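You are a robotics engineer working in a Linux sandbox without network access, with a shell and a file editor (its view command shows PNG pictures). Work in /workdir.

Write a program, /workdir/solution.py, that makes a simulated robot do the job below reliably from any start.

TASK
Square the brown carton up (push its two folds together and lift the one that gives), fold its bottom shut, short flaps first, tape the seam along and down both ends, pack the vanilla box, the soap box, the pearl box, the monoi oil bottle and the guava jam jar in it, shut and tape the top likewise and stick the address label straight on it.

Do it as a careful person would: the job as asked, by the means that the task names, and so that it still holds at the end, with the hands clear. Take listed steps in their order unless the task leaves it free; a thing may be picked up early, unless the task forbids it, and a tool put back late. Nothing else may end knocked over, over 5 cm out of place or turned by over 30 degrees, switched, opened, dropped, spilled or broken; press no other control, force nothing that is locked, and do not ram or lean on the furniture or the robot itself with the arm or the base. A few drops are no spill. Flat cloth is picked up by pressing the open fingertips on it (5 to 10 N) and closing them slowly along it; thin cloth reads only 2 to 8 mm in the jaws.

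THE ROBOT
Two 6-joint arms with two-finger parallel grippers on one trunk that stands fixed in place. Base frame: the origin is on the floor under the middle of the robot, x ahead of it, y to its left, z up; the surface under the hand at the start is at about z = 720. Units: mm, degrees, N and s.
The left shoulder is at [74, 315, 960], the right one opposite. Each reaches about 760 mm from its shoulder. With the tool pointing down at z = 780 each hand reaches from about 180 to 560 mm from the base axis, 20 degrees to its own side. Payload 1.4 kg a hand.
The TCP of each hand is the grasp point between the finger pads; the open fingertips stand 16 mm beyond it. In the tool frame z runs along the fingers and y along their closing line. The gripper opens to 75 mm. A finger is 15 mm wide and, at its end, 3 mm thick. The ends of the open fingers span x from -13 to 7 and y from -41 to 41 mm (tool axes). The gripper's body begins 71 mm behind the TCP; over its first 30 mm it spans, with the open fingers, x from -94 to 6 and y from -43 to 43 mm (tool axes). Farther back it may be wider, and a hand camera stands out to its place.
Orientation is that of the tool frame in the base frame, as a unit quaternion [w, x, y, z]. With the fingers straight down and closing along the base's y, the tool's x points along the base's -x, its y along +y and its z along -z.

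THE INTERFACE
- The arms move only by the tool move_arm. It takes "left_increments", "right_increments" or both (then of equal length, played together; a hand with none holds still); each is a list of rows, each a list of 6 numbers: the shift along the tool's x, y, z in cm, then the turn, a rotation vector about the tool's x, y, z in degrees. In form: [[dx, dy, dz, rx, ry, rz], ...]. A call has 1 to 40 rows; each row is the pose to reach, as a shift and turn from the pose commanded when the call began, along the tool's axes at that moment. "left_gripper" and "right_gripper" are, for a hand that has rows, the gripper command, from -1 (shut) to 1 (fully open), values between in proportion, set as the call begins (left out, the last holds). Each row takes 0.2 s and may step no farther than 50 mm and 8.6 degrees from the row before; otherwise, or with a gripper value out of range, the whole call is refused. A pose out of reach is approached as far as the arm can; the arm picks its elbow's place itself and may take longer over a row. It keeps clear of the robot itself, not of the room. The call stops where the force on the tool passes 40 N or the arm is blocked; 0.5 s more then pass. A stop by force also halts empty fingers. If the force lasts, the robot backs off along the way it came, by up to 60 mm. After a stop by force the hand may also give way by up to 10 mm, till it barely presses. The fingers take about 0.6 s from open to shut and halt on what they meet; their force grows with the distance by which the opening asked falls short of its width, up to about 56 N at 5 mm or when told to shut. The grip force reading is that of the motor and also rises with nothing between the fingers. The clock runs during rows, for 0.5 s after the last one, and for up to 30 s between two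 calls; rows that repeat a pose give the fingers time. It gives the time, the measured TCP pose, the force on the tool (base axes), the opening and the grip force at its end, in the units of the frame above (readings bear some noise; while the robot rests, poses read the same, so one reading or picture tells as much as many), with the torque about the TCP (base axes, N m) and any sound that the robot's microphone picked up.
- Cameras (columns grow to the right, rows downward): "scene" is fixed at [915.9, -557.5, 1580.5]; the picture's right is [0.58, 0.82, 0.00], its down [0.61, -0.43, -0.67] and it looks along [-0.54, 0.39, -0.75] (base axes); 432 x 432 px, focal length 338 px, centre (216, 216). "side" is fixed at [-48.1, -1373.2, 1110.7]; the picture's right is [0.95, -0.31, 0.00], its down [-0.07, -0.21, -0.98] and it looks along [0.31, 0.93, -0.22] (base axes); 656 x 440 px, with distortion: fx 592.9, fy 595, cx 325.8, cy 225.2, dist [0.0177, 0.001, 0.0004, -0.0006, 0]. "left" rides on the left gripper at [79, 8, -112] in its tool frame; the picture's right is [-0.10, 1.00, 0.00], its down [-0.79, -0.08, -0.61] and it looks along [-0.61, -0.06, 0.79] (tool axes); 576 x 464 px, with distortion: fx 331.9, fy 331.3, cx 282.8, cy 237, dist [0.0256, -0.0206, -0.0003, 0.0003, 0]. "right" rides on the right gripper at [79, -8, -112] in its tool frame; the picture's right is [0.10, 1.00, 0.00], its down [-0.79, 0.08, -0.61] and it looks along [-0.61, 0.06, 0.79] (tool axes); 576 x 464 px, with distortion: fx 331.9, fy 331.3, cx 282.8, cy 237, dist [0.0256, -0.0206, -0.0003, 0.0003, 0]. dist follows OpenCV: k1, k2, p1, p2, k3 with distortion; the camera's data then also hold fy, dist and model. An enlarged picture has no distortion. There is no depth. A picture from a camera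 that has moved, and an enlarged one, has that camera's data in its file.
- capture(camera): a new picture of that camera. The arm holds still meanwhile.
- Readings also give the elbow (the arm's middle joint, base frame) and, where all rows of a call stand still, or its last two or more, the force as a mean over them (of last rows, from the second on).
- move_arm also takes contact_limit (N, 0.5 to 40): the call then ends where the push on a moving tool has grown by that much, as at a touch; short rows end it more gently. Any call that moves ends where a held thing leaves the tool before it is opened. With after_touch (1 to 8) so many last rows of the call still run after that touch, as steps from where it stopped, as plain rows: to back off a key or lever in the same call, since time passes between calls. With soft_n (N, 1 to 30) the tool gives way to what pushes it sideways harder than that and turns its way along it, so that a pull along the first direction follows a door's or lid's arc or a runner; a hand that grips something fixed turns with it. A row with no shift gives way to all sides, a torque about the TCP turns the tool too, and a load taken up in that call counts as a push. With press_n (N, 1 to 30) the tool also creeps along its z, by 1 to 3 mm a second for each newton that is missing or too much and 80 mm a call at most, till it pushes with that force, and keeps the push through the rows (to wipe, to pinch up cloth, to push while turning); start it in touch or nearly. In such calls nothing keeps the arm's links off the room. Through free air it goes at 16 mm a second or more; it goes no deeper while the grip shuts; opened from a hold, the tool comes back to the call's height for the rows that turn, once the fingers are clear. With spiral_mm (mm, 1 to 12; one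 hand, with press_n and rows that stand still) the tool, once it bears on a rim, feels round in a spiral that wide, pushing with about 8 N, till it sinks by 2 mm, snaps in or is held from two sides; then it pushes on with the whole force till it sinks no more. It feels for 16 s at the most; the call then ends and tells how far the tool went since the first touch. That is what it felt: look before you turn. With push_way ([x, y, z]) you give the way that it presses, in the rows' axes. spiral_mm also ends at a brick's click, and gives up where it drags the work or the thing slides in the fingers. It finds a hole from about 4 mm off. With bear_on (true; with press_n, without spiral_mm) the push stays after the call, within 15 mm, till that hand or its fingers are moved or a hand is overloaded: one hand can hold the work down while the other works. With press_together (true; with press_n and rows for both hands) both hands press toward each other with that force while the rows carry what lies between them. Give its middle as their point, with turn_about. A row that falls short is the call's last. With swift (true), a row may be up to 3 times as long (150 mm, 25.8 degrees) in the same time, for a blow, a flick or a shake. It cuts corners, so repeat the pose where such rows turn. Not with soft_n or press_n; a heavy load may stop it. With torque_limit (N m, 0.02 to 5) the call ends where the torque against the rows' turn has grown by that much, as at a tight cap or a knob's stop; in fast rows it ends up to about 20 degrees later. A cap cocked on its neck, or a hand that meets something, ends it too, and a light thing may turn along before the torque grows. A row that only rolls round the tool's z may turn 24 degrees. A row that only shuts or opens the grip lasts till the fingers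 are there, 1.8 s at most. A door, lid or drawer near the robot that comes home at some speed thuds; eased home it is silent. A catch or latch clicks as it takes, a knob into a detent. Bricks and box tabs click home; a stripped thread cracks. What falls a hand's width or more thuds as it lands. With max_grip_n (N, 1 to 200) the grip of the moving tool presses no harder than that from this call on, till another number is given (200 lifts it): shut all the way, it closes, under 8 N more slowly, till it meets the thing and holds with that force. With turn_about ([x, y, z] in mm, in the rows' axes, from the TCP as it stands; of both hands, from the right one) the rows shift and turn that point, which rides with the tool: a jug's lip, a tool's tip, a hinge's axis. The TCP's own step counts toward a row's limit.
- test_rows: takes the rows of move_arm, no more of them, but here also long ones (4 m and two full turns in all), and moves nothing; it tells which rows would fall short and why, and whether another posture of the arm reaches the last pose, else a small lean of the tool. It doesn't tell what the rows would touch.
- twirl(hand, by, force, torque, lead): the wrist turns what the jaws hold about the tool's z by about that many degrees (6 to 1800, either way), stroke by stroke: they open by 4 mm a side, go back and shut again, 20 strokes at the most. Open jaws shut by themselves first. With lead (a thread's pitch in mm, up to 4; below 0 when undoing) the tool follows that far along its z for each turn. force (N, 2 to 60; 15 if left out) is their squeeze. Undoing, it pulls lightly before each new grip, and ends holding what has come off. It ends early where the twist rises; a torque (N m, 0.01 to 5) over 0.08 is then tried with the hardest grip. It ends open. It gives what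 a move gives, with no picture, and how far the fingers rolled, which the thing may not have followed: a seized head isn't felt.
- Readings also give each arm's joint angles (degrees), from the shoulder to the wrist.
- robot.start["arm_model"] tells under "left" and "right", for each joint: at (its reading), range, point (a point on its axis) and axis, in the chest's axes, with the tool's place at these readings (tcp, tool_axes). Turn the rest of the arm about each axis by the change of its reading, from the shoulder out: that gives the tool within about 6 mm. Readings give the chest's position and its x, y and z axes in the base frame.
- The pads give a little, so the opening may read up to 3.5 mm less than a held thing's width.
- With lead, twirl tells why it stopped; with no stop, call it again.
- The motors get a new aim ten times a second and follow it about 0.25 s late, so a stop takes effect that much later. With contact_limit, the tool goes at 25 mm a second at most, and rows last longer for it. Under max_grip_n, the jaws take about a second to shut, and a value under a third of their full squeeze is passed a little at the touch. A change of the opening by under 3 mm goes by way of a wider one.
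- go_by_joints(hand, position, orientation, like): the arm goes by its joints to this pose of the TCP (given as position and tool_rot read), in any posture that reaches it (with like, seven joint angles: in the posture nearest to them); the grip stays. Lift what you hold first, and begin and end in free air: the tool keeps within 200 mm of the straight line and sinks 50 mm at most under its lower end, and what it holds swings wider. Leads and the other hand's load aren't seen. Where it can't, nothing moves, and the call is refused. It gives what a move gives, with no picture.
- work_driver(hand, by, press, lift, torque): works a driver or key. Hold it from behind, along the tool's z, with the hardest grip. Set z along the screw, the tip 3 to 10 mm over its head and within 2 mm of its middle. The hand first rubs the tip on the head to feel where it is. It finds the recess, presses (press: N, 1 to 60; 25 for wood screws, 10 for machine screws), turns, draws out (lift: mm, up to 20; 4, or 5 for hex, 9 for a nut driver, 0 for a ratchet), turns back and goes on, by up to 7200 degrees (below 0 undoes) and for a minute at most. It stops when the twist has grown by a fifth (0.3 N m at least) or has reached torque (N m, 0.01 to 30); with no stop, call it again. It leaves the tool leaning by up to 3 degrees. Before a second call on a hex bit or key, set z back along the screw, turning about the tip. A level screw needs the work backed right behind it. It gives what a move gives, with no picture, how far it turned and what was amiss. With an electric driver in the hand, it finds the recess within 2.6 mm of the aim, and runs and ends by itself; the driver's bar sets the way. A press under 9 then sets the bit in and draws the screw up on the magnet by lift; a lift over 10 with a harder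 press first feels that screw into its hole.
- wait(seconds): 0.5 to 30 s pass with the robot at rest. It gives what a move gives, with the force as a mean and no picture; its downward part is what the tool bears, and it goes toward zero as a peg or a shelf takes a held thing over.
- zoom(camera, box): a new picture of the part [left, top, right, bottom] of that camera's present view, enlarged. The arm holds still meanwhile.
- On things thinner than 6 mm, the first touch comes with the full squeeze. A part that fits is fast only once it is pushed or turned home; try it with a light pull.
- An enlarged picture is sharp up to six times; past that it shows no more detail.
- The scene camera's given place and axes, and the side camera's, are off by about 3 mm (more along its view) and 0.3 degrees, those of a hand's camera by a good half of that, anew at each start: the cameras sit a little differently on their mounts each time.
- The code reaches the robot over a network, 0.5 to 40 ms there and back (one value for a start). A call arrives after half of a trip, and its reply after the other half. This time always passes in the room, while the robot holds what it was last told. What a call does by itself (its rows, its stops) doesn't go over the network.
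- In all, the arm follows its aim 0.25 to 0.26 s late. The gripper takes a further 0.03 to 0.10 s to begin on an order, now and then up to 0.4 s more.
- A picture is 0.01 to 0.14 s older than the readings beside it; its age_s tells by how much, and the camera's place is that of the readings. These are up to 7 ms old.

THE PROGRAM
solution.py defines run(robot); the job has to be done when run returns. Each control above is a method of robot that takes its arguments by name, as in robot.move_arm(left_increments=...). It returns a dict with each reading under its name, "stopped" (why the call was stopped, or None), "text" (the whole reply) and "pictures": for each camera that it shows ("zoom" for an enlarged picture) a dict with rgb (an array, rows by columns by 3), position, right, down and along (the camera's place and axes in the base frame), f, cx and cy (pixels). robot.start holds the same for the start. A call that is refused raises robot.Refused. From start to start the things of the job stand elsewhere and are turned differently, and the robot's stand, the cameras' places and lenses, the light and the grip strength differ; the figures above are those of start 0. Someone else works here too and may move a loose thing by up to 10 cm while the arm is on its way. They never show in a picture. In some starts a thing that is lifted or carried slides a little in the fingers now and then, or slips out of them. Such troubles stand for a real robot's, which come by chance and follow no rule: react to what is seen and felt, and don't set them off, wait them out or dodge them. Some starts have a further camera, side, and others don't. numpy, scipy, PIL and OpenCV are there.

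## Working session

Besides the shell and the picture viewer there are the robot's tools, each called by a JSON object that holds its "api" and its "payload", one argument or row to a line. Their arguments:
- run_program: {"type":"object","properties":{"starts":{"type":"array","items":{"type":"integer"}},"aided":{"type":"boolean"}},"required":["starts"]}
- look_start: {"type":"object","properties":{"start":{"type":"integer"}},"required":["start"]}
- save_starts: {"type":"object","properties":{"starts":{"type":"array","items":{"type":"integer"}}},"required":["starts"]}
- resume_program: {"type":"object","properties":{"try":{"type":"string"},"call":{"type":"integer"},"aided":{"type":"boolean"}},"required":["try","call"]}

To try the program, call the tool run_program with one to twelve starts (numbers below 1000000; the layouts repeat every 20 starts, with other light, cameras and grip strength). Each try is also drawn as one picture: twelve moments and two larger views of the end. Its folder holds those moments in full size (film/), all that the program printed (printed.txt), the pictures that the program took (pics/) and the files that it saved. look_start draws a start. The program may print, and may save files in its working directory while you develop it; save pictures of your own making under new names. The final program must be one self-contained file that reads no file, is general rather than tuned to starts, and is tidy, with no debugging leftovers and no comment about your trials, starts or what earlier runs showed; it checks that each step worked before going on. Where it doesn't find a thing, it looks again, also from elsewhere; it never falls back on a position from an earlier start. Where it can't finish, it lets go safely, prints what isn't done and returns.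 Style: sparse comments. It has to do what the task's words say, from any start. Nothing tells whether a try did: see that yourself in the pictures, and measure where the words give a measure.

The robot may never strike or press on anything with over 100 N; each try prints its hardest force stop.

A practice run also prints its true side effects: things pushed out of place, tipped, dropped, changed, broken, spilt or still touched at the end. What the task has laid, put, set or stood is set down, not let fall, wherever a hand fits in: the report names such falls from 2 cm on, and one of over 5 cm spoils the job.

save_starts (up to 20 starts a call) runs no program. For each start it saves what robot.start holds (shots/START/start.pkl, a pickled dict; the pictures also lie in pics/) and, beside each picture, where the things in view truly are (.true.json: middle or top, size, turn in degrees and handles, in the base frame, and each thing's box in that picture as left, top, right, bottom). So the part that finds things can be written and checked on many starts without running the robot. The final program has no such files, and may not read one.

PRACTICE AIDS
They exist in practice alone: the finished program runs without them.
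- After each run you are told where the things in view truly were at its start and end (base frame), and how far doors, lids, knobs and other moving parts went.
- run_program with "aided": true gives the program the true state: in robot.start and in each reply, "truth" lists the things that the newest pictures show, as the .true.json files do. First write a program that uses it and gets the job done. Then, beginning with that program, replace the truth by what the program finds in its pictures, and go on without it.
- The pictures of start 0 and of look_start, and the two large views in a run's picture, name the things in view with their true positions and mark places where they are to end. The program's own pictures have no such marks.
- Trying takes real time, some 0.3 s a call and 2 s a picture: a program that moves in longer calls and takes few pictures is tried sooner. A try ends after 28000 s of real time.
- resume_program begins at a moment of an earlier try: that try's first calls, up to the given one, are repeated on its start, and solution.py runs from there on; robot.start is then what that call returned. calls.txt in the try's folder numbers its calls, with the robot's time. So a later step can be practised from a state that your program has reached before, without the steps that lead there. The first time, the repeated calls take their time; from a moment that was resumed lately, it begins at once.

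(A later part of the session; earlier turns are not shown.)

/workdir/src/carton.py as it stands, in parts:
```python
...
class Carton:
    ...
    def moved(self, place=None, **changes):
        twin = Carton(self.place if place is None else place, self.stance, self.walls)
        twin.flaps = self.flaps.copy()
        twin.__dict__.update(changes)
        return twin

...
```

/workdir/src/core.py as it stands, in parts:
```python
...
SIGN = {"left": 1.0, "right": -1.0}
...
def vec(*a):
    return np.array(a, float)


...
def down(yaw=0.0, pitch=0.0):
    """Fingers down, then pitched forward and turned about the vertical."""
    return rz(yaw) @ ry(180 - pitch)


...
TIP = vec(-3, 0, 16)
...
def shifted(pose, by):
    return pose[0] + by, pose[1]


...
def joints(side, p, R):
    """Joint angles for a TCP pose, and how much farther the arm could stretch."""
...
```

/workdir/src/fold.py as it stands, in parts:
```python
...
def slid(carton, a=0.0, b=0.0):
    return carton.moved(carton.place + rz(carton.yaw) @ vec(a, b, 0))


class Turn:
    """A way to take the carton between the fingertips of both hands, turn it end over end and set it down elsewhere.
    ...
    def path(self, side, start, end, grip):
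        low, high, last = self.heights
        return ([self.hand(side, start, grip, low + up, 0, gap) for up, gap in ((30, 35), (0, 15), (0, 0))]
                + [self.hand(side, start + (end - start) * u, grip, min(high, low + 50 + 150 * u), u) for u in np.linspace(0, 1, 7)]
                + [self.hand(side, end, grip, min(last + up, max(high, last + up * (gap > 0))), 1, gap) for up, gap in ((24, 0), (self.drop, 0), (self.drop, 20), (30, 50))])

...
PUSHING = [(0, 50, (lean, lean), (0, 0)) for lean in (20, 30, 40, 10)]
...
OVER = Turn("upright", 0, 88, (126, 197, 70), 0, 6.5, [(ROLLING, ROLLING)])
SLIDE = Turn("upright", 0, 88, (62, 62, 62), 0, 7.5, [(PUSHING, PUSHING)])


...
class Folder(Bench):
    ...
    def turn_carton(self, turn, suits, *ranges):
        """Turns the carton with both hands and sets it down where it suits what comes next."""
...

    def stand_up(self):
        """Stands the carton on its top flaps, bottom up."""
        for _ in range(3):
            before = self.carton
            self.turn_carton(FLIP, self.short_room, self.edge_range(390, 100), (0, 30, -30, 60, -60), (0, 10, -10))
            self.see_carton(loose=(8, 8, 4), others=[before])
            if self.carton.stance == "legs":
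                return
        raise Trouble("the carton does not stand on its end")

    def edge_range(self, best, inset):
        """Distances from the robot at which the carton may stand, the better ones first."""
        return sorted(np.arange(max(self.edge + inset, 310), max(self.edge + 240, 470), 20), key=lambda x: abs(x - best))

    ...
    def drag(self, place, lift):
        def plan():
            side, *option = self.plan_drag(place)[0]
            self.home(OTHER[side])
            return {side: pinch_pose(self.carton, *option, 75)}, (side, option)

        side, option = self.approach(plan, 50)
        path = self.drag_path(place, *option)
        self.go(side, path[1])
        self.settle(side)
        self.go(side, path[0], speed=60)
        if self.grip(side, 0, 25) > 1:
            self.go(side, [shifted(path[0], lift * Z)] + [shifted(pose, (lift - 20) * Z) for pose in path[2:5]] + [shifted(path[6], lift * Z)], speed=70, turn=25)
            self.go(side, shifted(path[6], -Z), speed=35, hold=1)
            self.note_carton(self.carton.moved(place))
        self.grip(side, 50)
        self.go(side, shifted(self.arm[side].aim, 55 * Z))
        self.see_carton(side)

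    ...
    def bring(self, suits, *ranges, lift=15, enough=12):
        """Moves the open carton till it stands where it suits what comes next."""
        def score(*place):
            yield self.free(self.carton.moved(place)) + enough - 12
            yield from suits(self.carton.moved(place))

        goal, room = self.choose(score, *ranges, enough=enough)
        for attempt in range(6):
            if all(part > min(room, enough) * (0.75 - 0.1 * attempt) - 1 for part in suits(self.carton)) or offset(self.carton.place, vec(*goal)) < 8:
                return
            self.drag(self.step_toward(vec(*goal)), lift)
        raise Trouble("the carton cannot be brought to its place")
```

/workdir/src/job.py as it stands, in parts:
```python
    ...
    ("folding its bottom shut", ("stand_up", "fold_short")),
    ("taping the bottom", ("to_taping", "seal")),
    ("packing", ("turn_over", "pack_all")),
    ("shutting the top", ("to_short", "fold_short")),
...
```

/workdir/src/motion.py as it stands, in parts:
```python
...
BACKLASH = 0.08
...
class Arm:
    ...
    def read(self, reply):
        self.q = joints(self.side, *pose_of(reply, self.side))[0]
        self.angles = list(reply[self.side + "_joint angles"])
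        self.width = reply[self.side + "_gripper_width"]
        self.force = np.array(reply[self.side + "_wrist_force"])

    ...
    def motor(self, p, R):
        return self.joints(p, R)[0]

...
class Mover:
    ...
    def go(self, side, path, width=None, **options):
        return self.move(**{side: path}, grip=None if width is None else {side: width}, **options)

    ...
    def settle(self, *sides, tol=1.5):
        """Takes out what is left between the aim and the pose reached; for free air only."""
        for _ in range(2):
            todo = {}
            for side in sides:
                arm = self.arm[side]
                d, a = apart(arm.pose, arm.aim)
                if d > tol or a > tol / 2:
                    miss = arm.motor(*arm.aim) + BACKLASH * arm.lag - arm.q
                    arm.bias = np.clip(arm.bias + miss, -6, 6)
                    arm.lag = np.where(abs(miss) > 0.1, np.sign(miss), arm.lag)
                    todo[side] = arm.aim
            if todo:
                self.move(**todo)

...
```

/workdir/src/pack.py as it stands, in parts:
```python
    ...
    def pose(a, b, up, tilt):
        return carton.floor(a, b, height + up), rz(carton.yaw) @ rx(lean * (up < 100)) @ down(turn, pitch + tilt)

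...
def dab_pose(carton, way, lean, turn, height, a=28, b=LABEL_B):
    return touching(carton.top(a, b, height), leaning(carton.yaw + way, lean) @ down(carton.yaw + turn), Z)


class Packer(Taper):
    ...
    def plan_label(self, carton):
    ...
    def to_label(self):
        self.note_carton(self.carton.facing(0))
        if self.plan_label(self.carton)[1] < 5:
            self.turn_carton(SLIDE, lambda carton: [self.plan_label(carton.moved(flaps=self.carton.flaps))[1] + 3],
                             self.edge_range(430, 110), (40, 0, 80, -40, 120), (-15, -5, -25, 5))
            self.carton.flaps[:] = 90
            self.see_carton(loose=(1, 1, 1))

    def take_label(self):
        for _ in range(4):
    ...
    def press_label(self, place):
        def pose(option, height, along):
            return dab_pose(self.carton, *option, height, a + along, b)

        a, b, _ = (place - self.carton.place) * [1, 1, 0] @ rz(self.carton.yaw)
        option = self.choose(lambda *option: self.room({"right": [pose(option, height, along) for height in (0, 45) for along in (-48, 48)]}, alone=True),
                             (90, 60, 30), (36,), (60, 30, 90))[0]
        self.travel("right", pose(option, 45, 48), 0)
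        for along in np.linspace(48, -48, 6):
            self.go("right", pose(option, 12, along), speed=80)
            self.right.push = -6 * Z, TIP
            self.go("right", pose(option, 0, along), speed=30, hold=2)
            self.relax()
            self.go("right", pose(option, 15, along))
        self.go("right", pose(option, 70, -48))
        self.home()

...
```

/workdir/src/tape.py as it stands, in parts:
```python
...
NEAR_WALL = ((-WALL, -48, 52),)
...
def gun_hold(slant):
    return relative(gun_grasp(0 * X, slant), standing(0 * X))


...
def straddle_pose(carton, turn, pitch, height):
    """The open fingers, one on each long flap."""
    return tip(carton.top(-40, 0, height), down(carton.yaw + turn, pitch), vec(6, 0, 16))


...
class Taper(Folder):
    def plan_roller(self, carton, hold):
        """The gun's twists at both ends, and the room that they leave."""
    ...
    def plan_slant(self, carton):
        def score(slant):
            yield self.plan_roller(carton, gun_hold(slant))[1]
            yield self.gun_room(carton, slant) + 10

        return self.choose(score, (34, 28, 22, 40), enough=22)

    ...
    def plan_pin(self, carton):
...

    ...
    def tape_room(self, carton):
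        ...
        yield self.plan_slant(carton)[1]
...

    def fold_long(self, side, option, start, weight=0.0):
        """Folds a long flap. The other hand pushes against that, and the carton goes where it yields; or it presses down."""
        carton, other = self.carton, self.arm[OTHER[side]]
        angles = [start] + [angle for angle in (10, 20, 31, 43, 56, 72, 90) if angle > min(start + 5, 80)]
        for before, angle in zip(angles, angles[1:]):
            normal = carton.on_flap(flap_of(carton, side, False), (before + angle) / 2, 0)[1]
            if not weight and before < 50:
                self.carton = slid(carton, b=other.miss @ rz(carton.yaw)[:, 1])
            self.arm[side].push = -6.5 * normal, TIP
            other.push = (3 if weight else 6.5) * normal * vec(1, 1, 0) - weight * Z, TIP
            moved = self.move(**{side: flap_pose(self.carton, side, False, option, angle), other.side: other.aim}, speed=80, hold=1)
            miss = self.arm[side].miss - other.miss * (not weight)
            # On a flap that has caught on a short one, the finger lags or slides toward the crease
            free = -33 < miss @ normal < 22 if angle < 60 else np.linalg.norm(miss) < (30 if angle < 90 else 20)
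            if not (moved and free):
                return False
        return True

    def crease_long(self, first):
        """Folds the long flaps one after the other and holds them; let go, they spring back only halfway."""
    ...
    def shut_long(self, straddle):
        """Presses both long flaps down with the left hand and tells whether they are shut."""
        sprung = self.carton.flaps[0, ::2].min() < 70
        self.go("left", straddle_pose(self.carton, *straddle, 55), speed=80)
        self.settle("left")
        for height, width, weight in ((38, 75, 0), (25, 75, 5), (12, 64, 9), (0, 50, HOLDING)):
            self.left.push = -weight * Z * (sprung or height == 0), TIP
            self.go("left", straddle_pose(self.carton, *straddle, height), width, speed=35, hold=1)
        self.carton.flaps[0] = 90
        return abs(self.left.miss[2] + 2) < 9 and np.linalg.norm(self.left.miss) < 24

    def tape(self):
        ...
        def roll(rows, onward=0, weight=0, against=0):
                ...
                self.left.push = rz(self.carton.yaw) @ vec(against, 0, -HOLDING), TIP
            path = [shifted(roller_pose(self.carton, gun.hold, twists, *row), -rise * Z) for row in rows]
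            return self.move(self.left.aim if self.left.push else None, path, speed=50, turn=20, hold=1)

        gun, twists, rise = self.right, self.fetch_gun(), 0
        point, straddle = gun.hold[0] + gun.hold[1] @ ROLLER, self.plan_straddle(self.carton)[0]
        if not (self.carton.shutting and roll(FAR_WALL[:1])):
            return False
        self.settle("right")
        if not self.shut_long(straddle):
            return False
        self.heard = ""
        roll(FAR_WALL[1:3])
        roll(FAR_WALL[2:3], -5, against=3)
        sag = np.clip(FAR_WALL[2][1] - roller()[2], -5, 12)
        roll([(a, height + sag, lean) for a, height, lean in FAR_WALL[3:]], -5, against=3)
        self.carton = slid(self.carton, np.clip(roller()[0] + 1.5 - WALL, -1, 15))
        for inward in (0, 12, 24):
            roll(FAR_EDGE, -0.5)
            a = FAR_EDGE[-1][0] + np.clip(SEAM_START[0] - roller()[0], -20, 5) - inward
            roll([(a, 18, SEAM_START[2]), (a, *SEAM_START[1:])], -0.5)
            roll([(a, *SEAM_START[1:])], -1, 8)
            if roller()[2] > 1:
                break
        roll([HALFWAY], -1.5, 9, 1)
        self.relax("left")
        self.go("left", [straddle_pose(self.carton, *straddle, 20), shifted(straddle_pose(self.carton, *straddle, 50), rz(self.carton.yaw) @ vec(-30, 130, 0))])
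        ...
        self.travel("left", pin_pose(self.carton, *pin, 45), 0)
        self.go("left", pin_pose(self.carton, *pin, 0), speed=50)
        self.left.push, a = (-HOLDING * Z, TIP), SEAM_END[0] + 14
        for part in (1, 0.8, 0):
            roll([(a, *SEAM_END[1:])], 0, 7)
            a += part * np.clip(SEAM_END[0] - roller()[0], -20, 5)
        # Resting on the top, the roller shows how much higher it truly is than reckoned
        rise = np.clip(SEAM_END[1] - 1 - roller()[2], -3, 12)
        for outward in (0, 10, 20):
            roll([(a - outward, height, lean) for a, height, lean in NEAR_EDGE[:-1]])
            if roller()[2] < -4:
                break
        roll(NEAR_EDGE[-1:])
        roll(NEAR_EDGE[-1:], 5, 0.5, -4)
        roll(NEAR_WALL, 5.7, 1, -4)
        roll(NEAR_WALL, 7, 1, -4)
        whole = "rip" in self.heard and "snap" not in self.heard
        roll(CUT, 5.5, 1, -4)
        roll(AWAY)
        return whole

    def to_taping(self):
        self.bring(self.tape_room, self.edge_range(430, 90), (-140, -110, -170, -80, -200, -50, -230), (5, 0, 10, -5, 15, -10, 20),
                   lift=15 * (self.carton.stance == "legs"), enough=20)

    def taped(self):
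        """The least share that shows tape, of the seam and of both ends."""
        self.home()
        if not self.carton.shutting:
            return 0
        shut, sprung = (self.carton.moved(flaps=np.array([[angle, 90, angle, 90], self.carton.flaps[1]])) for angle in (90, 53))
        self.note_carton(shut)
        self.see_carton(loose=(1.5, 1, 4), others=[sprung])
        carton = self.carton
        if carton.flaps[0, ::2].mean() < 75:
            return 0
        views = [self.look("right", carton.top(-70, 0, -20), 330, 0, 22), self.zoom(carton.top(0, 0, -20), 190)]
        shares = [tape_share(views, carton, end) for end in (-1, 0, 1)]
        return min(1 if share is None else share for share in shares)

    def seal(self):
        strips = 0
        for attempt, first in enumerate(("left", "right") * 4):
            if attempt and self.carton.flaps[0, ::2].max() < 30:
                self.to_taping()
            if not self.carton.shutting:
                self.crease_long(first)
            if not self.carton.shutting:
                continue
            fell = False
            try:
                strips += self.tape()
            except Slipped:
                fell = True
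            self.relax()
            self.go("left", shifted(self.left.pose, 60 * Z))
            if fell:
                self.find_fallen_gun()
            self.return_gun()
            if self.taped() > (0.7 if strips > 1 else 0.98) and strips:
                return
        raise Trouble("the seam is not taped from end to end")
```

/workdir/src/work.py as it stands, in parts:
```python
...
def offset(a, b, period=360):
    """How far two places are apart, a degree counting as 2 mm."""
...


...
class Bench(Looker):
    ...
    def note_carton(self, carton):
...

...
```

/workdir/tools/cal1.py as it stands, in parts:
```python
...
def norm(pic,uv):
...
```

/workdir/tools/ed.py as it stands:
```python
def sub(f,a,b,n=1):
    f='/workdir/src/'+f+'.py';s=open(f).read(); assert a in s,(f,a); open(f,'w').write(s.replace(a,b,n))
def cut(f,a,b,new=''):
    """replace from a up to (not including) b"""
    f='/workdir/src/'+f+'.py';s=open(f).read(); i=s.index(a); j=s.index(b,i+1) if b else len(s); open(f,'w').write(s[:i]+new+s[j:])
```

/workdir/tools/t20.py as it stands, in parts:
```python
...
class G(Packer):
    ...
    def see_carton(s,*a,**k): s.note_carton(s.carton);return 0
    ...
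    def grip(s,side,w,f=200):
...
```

```bash
cd /workdir && grep "take_gun/plan_slant.* -[0-9]*$\|choose approach/plan \[(.* -[0-9]*$\|plan_pin/plan_beside.* -[0-9]*$" runs/07[89]*/log.txt runs/080*/log.txt | cut -c6-100; sed -n '440,456p' runs/080_start103/log.txt | cut -c1-140; grep -h "stopped in" runs/080_start103/log.txt | cut -c1-400; sed -n '/^m595/,/^m606/p' runs/080_start108/log.txt | cut -c1-110; tail -22 runs/080_start113/log.txt | cut -c1-80 | head -12
```

```text
078_start80/log.txt:  choose take_gun/plan_slant ['34'] -0
078_start80/log.txt:  choose take_gun/plan_slant ['34'] -38
078_start80/log.txt:  choose take_gun/plan_slant ['28'] -53
078_start80/log.txt:  choose take_gun/plan_slant ['34'] -1
078_start80/log.txt:  choose take_gun/plan_slant ['34'] -44
078_start83/log.txt:  choose plan_pin/plan_beside ['-50', '38'] -5
078_start94/log.txt:  choose take_gun/plan_slant ['34'] -42
078_start95/log.txt:  choose plan_pin/plan_beside ['-90', '46'] -4
079_start101/log.txt:  choose take_gun/plan_slant ['22'] -3
079_start101/log.txt:  choose take_gun/plan_slant ['34'] -6
079_start101/log.txt:  choose take_gun/plan_slant ['34'] -7
079_start101/log.txt:  choose take_gun/plan_slant ['34'] -6
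079_start103/log.txt:  choose take_gun/plan_slant ['40'] -12
079_start103/log.txt:  choose take_gun/plan_slant ['40'] -12
079_start103/log.txt:  choose take_gun/plan_slant ['40'] -13
079_start103/log.txt:  choose plan_pin/plan_beside ['-50', '46'] -70
079_start104/log.txt:  choose take_gun/plan_slant ['40'] -6
079_start104/log.txt:  choose plan_pin/plan_beside ['-90', '46'] -3
079_start108/log.txt:  choose plan_pin/plan_beside ['-50', '46'] -11
080_start103/log.txt:  choose plan_pin/plan_beside ['-70', '46'] -1
080_start112/log.txt:  choose plan_pin/plan_beside ['-70', '46'] -6
080_start113/log.txt:  choose take_gun/plan_slant ['22'] -3
080_start116/log.txt:  choose take_gun/plan_slant ['22'] -1
080_start117/log.txt:  choose plan_pin/plan_beside ['-90', '46'] -0
080_start117/log.txt:  choose take_gun/plan_slant ['22'] -3
080_start119/log.txt:  choose take_gun/plan_slant ['22'] -55
080_start119/log.txt:  choose approach/plan [(-15, 15)] -49
m429 t659 pick/settle l e-2,-2,-2 F1,0,-1  
  grip left 34.4
m431 t662 take_good/pick l e-1,-1,-4 F0,0,-2 w34  mono=418,328,798,-99,2
m432 t664 take_good/pick l e-1,-1,-4 F-1,0,-2 w34  mono=417,328,858,-99,2
  choose plan/plan_slot ['0', '24'] 4
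m433 t667 arrive/travel l e-3,2,-4 F2,-1,0 w34  mono=551,76,983,-74,23
  SAW v86 97 upright [523.3  86.8 -18. ] w88 -1,-1,-1,-2 90,90,90,90 off 3 
m436 t668 pack/stow l e-3,0,1 F3,0,0 w34  mono=552,76,987,-74,24
m437 t668 stow/settle l e-8,3,-17 F3,-2,0 w34  mono=547,79,968,-73,21
m438 t669 stow/settle l e-11,8,-27 F-3,2,-2 w34  mono=543,84,960,-73,19
m439 t671 pack/stow l e-7,7,-27 F4,-2,-1 w34  mono=538,82,888,-72,11
m440 t673 stow/set_in l e-19,12,-20 F4,-2,1 w34  mono=488,67,770,-71,8
m441 t674 lower/settle l e-19,12,-20 F-1,2,0 w34  rtf=-4
m442 t675 lower/settle l e-19,9,-23 F4,-2,2 w34  mono=487,63,766,-72,8
m443 t676 set_in/lower l e-15,6,-4 F2,0,6 w34  mono=492,60,765,-72,7
m445 t681 set_in/leave l e-14,4,-45 F3,-2,1  rtf=-2 mono=528,71,753,-79,69
  choose pack/plan_pack ['11', '0'] 17
  ! 1031.5 ['stopped in row 2 (right hand): the force on the tool passed its limit at 40 N (the readings are from after the stop); the commanded pose is now the measured one']
m595 t971 label/lay_label r e0,0,0 F0,1,1  
  ! 972.5 ['stopped in row 2 (right hand): the force on the tool passed its limit at 40 N (the readings are fr
m596 t972 label/lay_label r e0,0,0 F0,0,1  
m598 t977 label/lay_label l e-1,1,-6 F0,-3,-1  addr=469,-105,835,-92,0 guav=473,-145,756,78,0 soap=539,-104,74
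m599 t978 label/lay_label l e0,1,-4 F0,-4,0  
m600 t986 home/travel l e3,2,-1 F0,-1,-1  
m601 t988 label/lay_label r e0,1,-4 F4,0,1  
m602 t991 home/travel r e-1,-1,0 F2,-1,1  
m604 t995 arrive/travel l e2,-2,-1 F2,-2,0  
m606 t999 home/travel l e1,-1,-4 F2,3,2  
m607 t997 press_label/travel r e-2,-1,4 F-6,-1,0  
m608 t998 label/press_label r e-1,-1,3 F0,0,0  
m609 t999 label/press_label r e-5,-4,0 F3,0,11  
m610 t1000 label/press_label r e-3,-1,-5 F2,1,-1  
m611 t1001 label/press_label r e-1,-1,-5 F5,0,0  
m612 t1002 label/press_label r e-3,-6,0 F1,-2,10  
m613 t1004 label/press_label r e1,-2,-3 F5,1,0  
m614 t1004 label/press_label r e0,-3,-5 F4,0,0  
m615 t1006 label/press_label r e-2,-7,0 F1,-1,9  
m616 t1007 label/press_label r e-2,-4,-7 F-1,0,-2  
m617 t1008 label/press_label r e0,-4,-5 F4,1,0  
m618 t1009 label/press_label r e-1,-8,0 F2,-2,11  
```

```bash
cd /workdir && python3 - <<'E'
exec(open('tools/ed.py').read())
sub('motion','''                if d > tol or a > tol / 2:
                    miss = arm.motor(*arm.aim) + BACKLASH * arm.lag - arm.q
                    arm.bias = np.clip(arm.bias + miss, -6, 6)
''','''                q, spare = arm.joints(*arm.aim)
                # At full stretch, a small miss of the tool is a large one of the joints
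                if (d > tol or a > tol / 2) and spare > 5:
                    miss = q + BACKLASH * arm.lag - arm.q
                    arm.bias = (arm.bias + miss) * 6 / max(abs(arm.bias + miss).max(), 6)
''')
sub('fold','''SLIDE = Turn("upright", 0, 88, (62, 62, 62), 0, 7.5, [(PUSHING, PUSHING)])
''','''SLIDES = {"upright": Turn("upright", 0, 88, (62, 62, 62), 0, 7.5, [(PUSHING, PUSHING)]),
          "legs": Turn("legs", 0, 88, (150, 168, 143), 0, 6, [(PUSHING, PUSHING)])}
''')
sub('fold','''    def stand_up(self):
''','''    def slide(self, suits, *ranges):
        """Moves a carton whose flaps are down."""
        before = self.carton
        self.turn_carton(SLIDES[before.stance], lambda carton: suits(before.moved(carton.place)), *ranges)
        self.note_carton(before.moved(self.carton.place))
        self.see_carton(loose=(1, 1, 1) if before.flaps[0].min() > 80 else (4, 6, 4))

    def stand_up(self):
''')
sub('fold','''            self.go(side, shifted(path[6], -Z), speed=35, hold=1)
            self.note_carton(self.carton.moved(place))
        self.grip(side, 50)
        self.go(side, shifted(self.arm[side].aim, 55 * Z))
''','''            behind = np.clip(self.arm[side].miss, -15, 15) * [1, 1, 0] * (lift == 0)
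            self.go(side, shifted(path[6], -Z - behind), speed=35, hold=1)
            self.note_carton(self.carton.moved(place))
        self.grip(side, 50)
        self.go(side, shifted(self.arm[side].aim, 55 * Z))
''')
sub('fold','''            if all(part > min(room, enough) * (0.75 - 0.1 * attempt) - 1 for part in suits(self.carton)) or offset(self.carton.place, vec(*goal)) < 8:
                return
''','''            least = min(room, enough) * (0.75 - 0.1 * attempt) - 1
            if offset(self.carton.place, vec(*goal)) < max(8, 5 * attempt) or all(part > least for part in suits(self.carton)):
                return
''')
sub('pack','''            self.turn_carton(SLIDE, lambda carton: [self.plan_label(carton.moved(flaps=self.carton.flaps))[1] + 3],
                             self.edge_range(430, 110), (40, 0, 80, -40, 120), (-15, -5, -25, 5))
            self.carton.flaps[:] = 90
            self.see_carton(loose=(1, 1, 1))
''','''            self.carton.flaps[:] = 90
            self.slide(lambda carton: [self.plan_label(carton)[1] + 3],
                       self.edge_range(430, 110), (40, 0, 80, -40, 120), (-15, -5, -25, 5))
''')
sub('pack','''        self.settle("right")
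        self.right.push = -8 * Z, TIP
''','''        self.settle("right")
        self.go("right", dab_pose(carton, *dab, 0), speed=30)
        self.right.push = -8 * Z, TIP
''')
sub('pack','''            self.go("right", pose(option, 12, along), speed=80)
            self.right.push''','''            self.go("right", [pose(option, 12, along), pose(option, -1, along)], speed=50)
            self.right.push''')
sub('tape','''        self.go("left", straddle_pose(self.carton, *straddle, 55), speed=80)
        self.settle("left")
''','''        if not self.go("left", straddle_pose(self.carton, *straddle, 55), speed=80):
            return False
        self.settle("left")
''')
sub('tape','''            self.go("left", straddle_pose(self.carton, *straddle, height), width, speed=35, hold=1)
        self.carton.flaps[0] = 90
        return abs(self.left.miss[2] + 2) < 9 and np.linalg.norm(self.left.miss) < 24
''','''            pose = straddle_pose(self.carton, *straddle, height)
            self.go("left", pose, width, speed=35, hold=1)
        self.carton.flaps[0] = 90
        miss = self.left.pose[0] - pose[0]
        return abs(miss[2] + 2) < 9 and np.linalg.norm(miss) < 24
''')
sub('tape','''            return False
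        self.heard = ""
''','''            return False
''')
sub('tape','''        for inward in (0, 12, 24):
''','''        self.heard = ""
        for inward in (0, 12, 24):
''')
sub('tape','''        for outward in (0, 10, 20):
''','''        # On its flaps, the carton swings a little to the right as the roller meets the wall
        self.carton = slid(self.carton, b=-4 * (self.carton.stance == "legs"))
        for outward in (0, 10, 20):
''')
sub('tape','''        roll(NEAR_WALL, 5.7, 1, -4)
        roll(NEAR_WALL, 7, 1, -4)
        whole = "rip" in self.heard and "snap" not in self.heard
''','''        whole = "rip" in self.heard and "snap" not in self.heard
        rise -= 6 * (self.carton.stance == "upright")
        roll(NEAR_WALL, 5.5, 1, -4)
        roll(NEAR_WALL, 6.5, 1, -4)
''')
cut('tape','    def to_taping(self):','    def taped(self):','''    def to_taping(self):
        """Brings the carton to where it is taped; once its long flaps are down, only if it has slid out of reach."""
        carton = self.carton
        ranges = self.edge_range(430, 90), (-140, -110, -170, -80, -200, -50, -230), (5, 0, 10, -5, 15, -10, 20)
        if carton.flaps[0, ::2].max() < 30:
            self.bring(self.tape_room, *ranges, lift=15 * (carton.stance == "legs"), enough=20)
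        elif carton.shutting:
            hold = gun_hold(self.plan_slant(carton)[0][0])
            if self.plan_roller(carton, hold)[1] < -9 or self.plan_pin(carton)[1] < -25:
                self.slide(lambda carton: (room - 8 for room in self.tape_room(carton)), *ranges)

''')
cut('tape','        strips = 0\n','            fell = False','''        strips, firsts = 0, itertools.cycle(SIGN)
        for _ in range(10):
            self.to_taping()
            if not self.carton.shutting:
                self.crease_long(next(firsts))
                continue
''')
sub('tape','''        return min(1 if share is None else share for share in shares)
''','''        return min(1 if share is None else share + slack for share, slack in zip(shares, (0.12, 0, 0.12)))
''')
sub('job','("to_taping", "seal")),\n    ("packing"','("seal",)),\n    ("packing"')
sub('job','("to_taping", "seal")),','("seal",)),')
E
grep -n "^SIGN" src/core.py; sed -n '/def to_taping/,$p' src/tape.py; cat tools/t20.py | cut -c1-220; grep "== ck" runs/080_start119/log.txt
```

```text
12:SIGN = {"left": 1.0, "right": -1.0}
    def to_taping(self):
        """Brings the carton to where it is taped; once its long flaps are down, only if it has slid out of reach."""
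        carton = self.carton
        ranges = self.edge_range(430, 90), (-140, -110, -170, -80, -200, -50, -230), (5, 0, 10, -5, 15, -10, 20)
        if carton.flaps[0, ::2].max() < 30:
            self.bring(self.tape_room, *ranges, lift=15 * (carton.stance == "legs"), enough=20)
        elif carton.shutting:
            hold = gun_hold(self.plan_slant(carton)[0][0])
            if self.plan_roller(carton, hold)[1] < -9 or self.plan_pin(carton)[1] < -25:
                self.slide(lambda carton: (room - 8 for room in self.tape_room(carton)), *ranges)

    def taped(self):
        """The least share that shows tape, of the seam and of both ends."""
        self.home()
        if not self.carton.shutting:
            return 0
        shut, sprung = (self.carton.moved(flaps=np.array([[angle, 90, angle, 90], self.carton.flaps[1]])) for angle in (90, 53))
        self.note_carton(shut)
        self.see_carton(loose=(1.5, 1, 4), others=[sprung])
        carton = self.carton
        if carton.flaps[0, ::2].mean() < 75:
            return 0
        views = [self.look("right", carton.top(-70, 0, -20), 330, 0, 22), self.zoom(carton.top(0, 0, -20), 190)]
        shares = [tape_share(views, carton, end) for end in (-1, 0, 1)]
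        return min(1 if share is None else share + slack for share, slack in zip(shares, (0.12, 0, 0.12)))

    def seal(self):
        strips, firsts = 0, itertools.cycle(SIGN)
        for _ in range(10):
            self.to_taping()
            if not self.carton.shutting:
                self.crease_long(next(firsts))
                continue
            fell = False
            try:
                strips += self.tape()
            except Slipped:
                fell = True
            self.relax()
            self.go("left", shifted(self.left.pose, 60 * Z))
            if fell:
                self.find_fallen_gun()
            self.return_gun()
            if self.taped() > (0.7 if strips > 1 else 0.98) and strips:
                return
        raise Trouble("the seam is not taped from end to end")
"""offline feasibility: t20.py layouts [verbose]"""
exec(open('tools/common.py').read());exec(open('tools/fake.py').read())
import traceback
KN=pickle.load(open('tools/known.pkl','rb')) if os.path.exists('tools/known.pkl') else {}
V=len(sys.argv)>2
gapes=lambda *a:True
class G(Packer):
    def take(s,r):
        Packer.take(s,r)
        for a in s.arm.values():a.q=a.motor(*a.aim)+BACKLASH*a.lag
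        return r
    def see_carton(s,*a,**k): s.note_carton(s.carton);return 0
    def see_thing(s,*a): return True
    def see_gun(s,*a): return 1
    def taped(s): s.home();return True
    def shoot(s,*a): pass
    def label(s): s.lay_label(*s.take_label());s.press_label(np.r_[s.carton.top(15,40,0)[:2],0])
    def zoom(s,*a): pass
    def grip(s,side,w,f=200):
        s.robot.hold[side]=s.expect if w==0 else 0;s.expect=3
        return Packer.grip(s,side,w,f)
    def pick(s,side,name,plan,opening,width,force): s.expect=width;return Packer.pick(s,side,name,plan,opening,width,force)
    def drag(s,place,lift): s.out.append('drag'+I(place)+':%d'%s.plan_drag(place)[1]);Packer.drag(s,place,lift)
    def slide_flat(s,*a): s.out.append('slide'+I(a));Packer.slide_flat(s,*a)
    def restage(s,*a): Packer.restage(s,*a);s.out.append('restage '+a[1][:4]+I(s.places[a[1]]));return True
    def choose(s,*a,**k):
        s.depth+=1;r=Packer.choose(s,*a,**k);s.depth-=1
        if s.depth==0 and (V or r[1]<5) and not any(f.name in('short_room','slot_room','tape_room','plan_turn') for f in traceback.extract_stack()):
            t='%s%s:%d'%(traceback.extract_stack()[-2].name.replace('plan_',''),'('+','.join(x[0] if isinstance(x,str) else str(x).replace(' ','') if isinstance(x,tuple) else '%d'%x for x in r[0])+')',r[1])
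            if t not in s.out and (V or traceback.extract_stack()[-3].name not in('short_room','slot_room','<lambda>','<genexpr>','make_room')):s.out.append(t)
        return r
    def move(s,left=None,right=None,**k):
        r=Packer.move(s,left,right,**k)
        for n,p in(('left',left),('right',right)):
            if p is not None:
                m=s.arm[n].margin(*stack(p if isinstance(p,list) else [p])).min()
                if m<0:s.out.append('REACH %s %s %d'%([f.name for f in traceback.extract_stack() if f.name not in('go','move')][-1],n[0],m))
        who=[f.name for f in traceback.extract_stack() if f.name not in('go','move')][-1]
        for n,p in(('left',left),('right',right)):
            if p is not None:
                d=block_gap(s.arm[n].balls(s.arm[n].told)[6:],s.blocks['robot'])
                if d<2:s.out.append('BODY %s %s %d'%(who,n[0],d))
        g=gap(s.left.balls(s.left.told),s.right.balls(s.right.told))
        if g<25:s.out.append('CGAP %s %d'%(who,g))
        g=gap(s.left.balls(s.left.aim),s.right.balls(s.right.aim))
        if g<33:s.out.append('GAP %s %d'%([f.name for f in traceback.extract_stack() if f.name not in('go','move')][-1],g))
        return r
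def I(v): return ','.join('%d'%round(x) for x in np.ravel(v))
def setup(n):
    g=G(Fake(n));g.depth=0;g.expect=3;g.out=[];T=truth(n);v=g.masked(g.scene)
    g.edge=table_edge([v]);g.note_carton(Carton(flat(T)))
    k=KN.get(n,{})
    g.blocks['poster']=k.get('poster') or poster_blocks(poster_foot([v],vec(g.edge+390,g.carton.floor(0,-60,0)[1],0)))
    for name in list(KINDS)[:7]:
        p=k.get(name,trueplace(T,name))
        if p is None:
            p,q=find([v],name,vec(g.edge+210,g.carton.floor(0,-60,0)[1]+(370 if name not in('tape gun','vanilla box') else -400),0),(220,260,180));g.out.append('?'+name[:4]+I(p)+' %.2f'%q)
        g.note(name,p)
    g.gun_rest=g.places["tape gun"];g.home();return g
if __name__=='__main__':
  for n in eval(sys.argv[1]):
    g=setup(n);t0=time.time();print('#',n,'edge %d'%g.edge,I(g.carton.place),*g.out)
    for st in STEPS[1:]:
        g.out=[];t=time.time()
        try: getattr(g,st)()
        except Trouble as e: print('  ',st,'TROUBLE',e,*g.out);break
        if V or g.out or time.time()-t>20: print('  ',st,I(g.carton.place),'cpu%d'%(time.time()-t),*g.out)
    print('   t%d calls %d cpu %d'%(g.robot.t,g.robot.n,time.time()-t0),flush=True)
== ck01 call 48 t67 cpu 7 12:04:36
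== ck02 call 89 t154 cpu 2 12:06:57
== ck03 call 109 t181 cpu 1 12:07:55
== ck04 call 133 t229 cpu 2 12:09:58
== ck05 call 148 t254 cpu 2 12:10:54
```

```bash
cd /workdir && ls && cat b.sh && cat src/exp.py && wc -l src/*.py && ./b.sh && timeout 300 python3 tools/t20.py '[19]' 2>&1 | tail -30
```

```text
__pycache__
b.sh
l.sh
old
pics
runs
shots
solution.py
src
src_bak_0615
src_bak_0810
src_bak_1200
start0
tools
view
#!/bin/bash
cd /workdir; cat src/{core,body,motion,see,carton,eyes}.py $(for f in things work fold tape pack job; do ls src/$f.py 2>/dev/null; done) src/dev.py ${@:-src/exp.py} > solution.py; python3 -m py_compile solution.py
def run(robot):
    log(time.strftime('%H:%M:%S'))
    g=play(Packer,robot,STEPS)
    68 src/body.py
     1 src/cal_dev.py
   159 src/carton.py
   182 src/core.py
   114 src/dev.py
     3 src/exp.py
   115 src/eyes.py
   406 src/fold.py
    27 src/job.py
   356 src/motion.py
   310 src/pack.py
   205 src/see.py
   346 src/tape.py
   176 src/things.py
   223 src/work.py
  2691 total
# 19 edge 325 520,117,10 ?tape601,-307,-3 0.62
   square 548,-42,10 cpu0 slide0,-50
   seal 437,-114,5 cpu1 drag435,-110,5:45
   pack_all 445,60,-30 cpu1 drag450,10,-105:23 drag445,60,-30:68 pack(34,-6):-7 restage soap370,480,30 pack(34,-6):4 slot(0,0):4
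   to_short 420,0,-90 cpu0 drag420,0,-90:101
   seal 436,-80,10 cpu5 drag458,-40,-40:42 drag435,-80,10:44
   t793 calls 397 cpu 11
```

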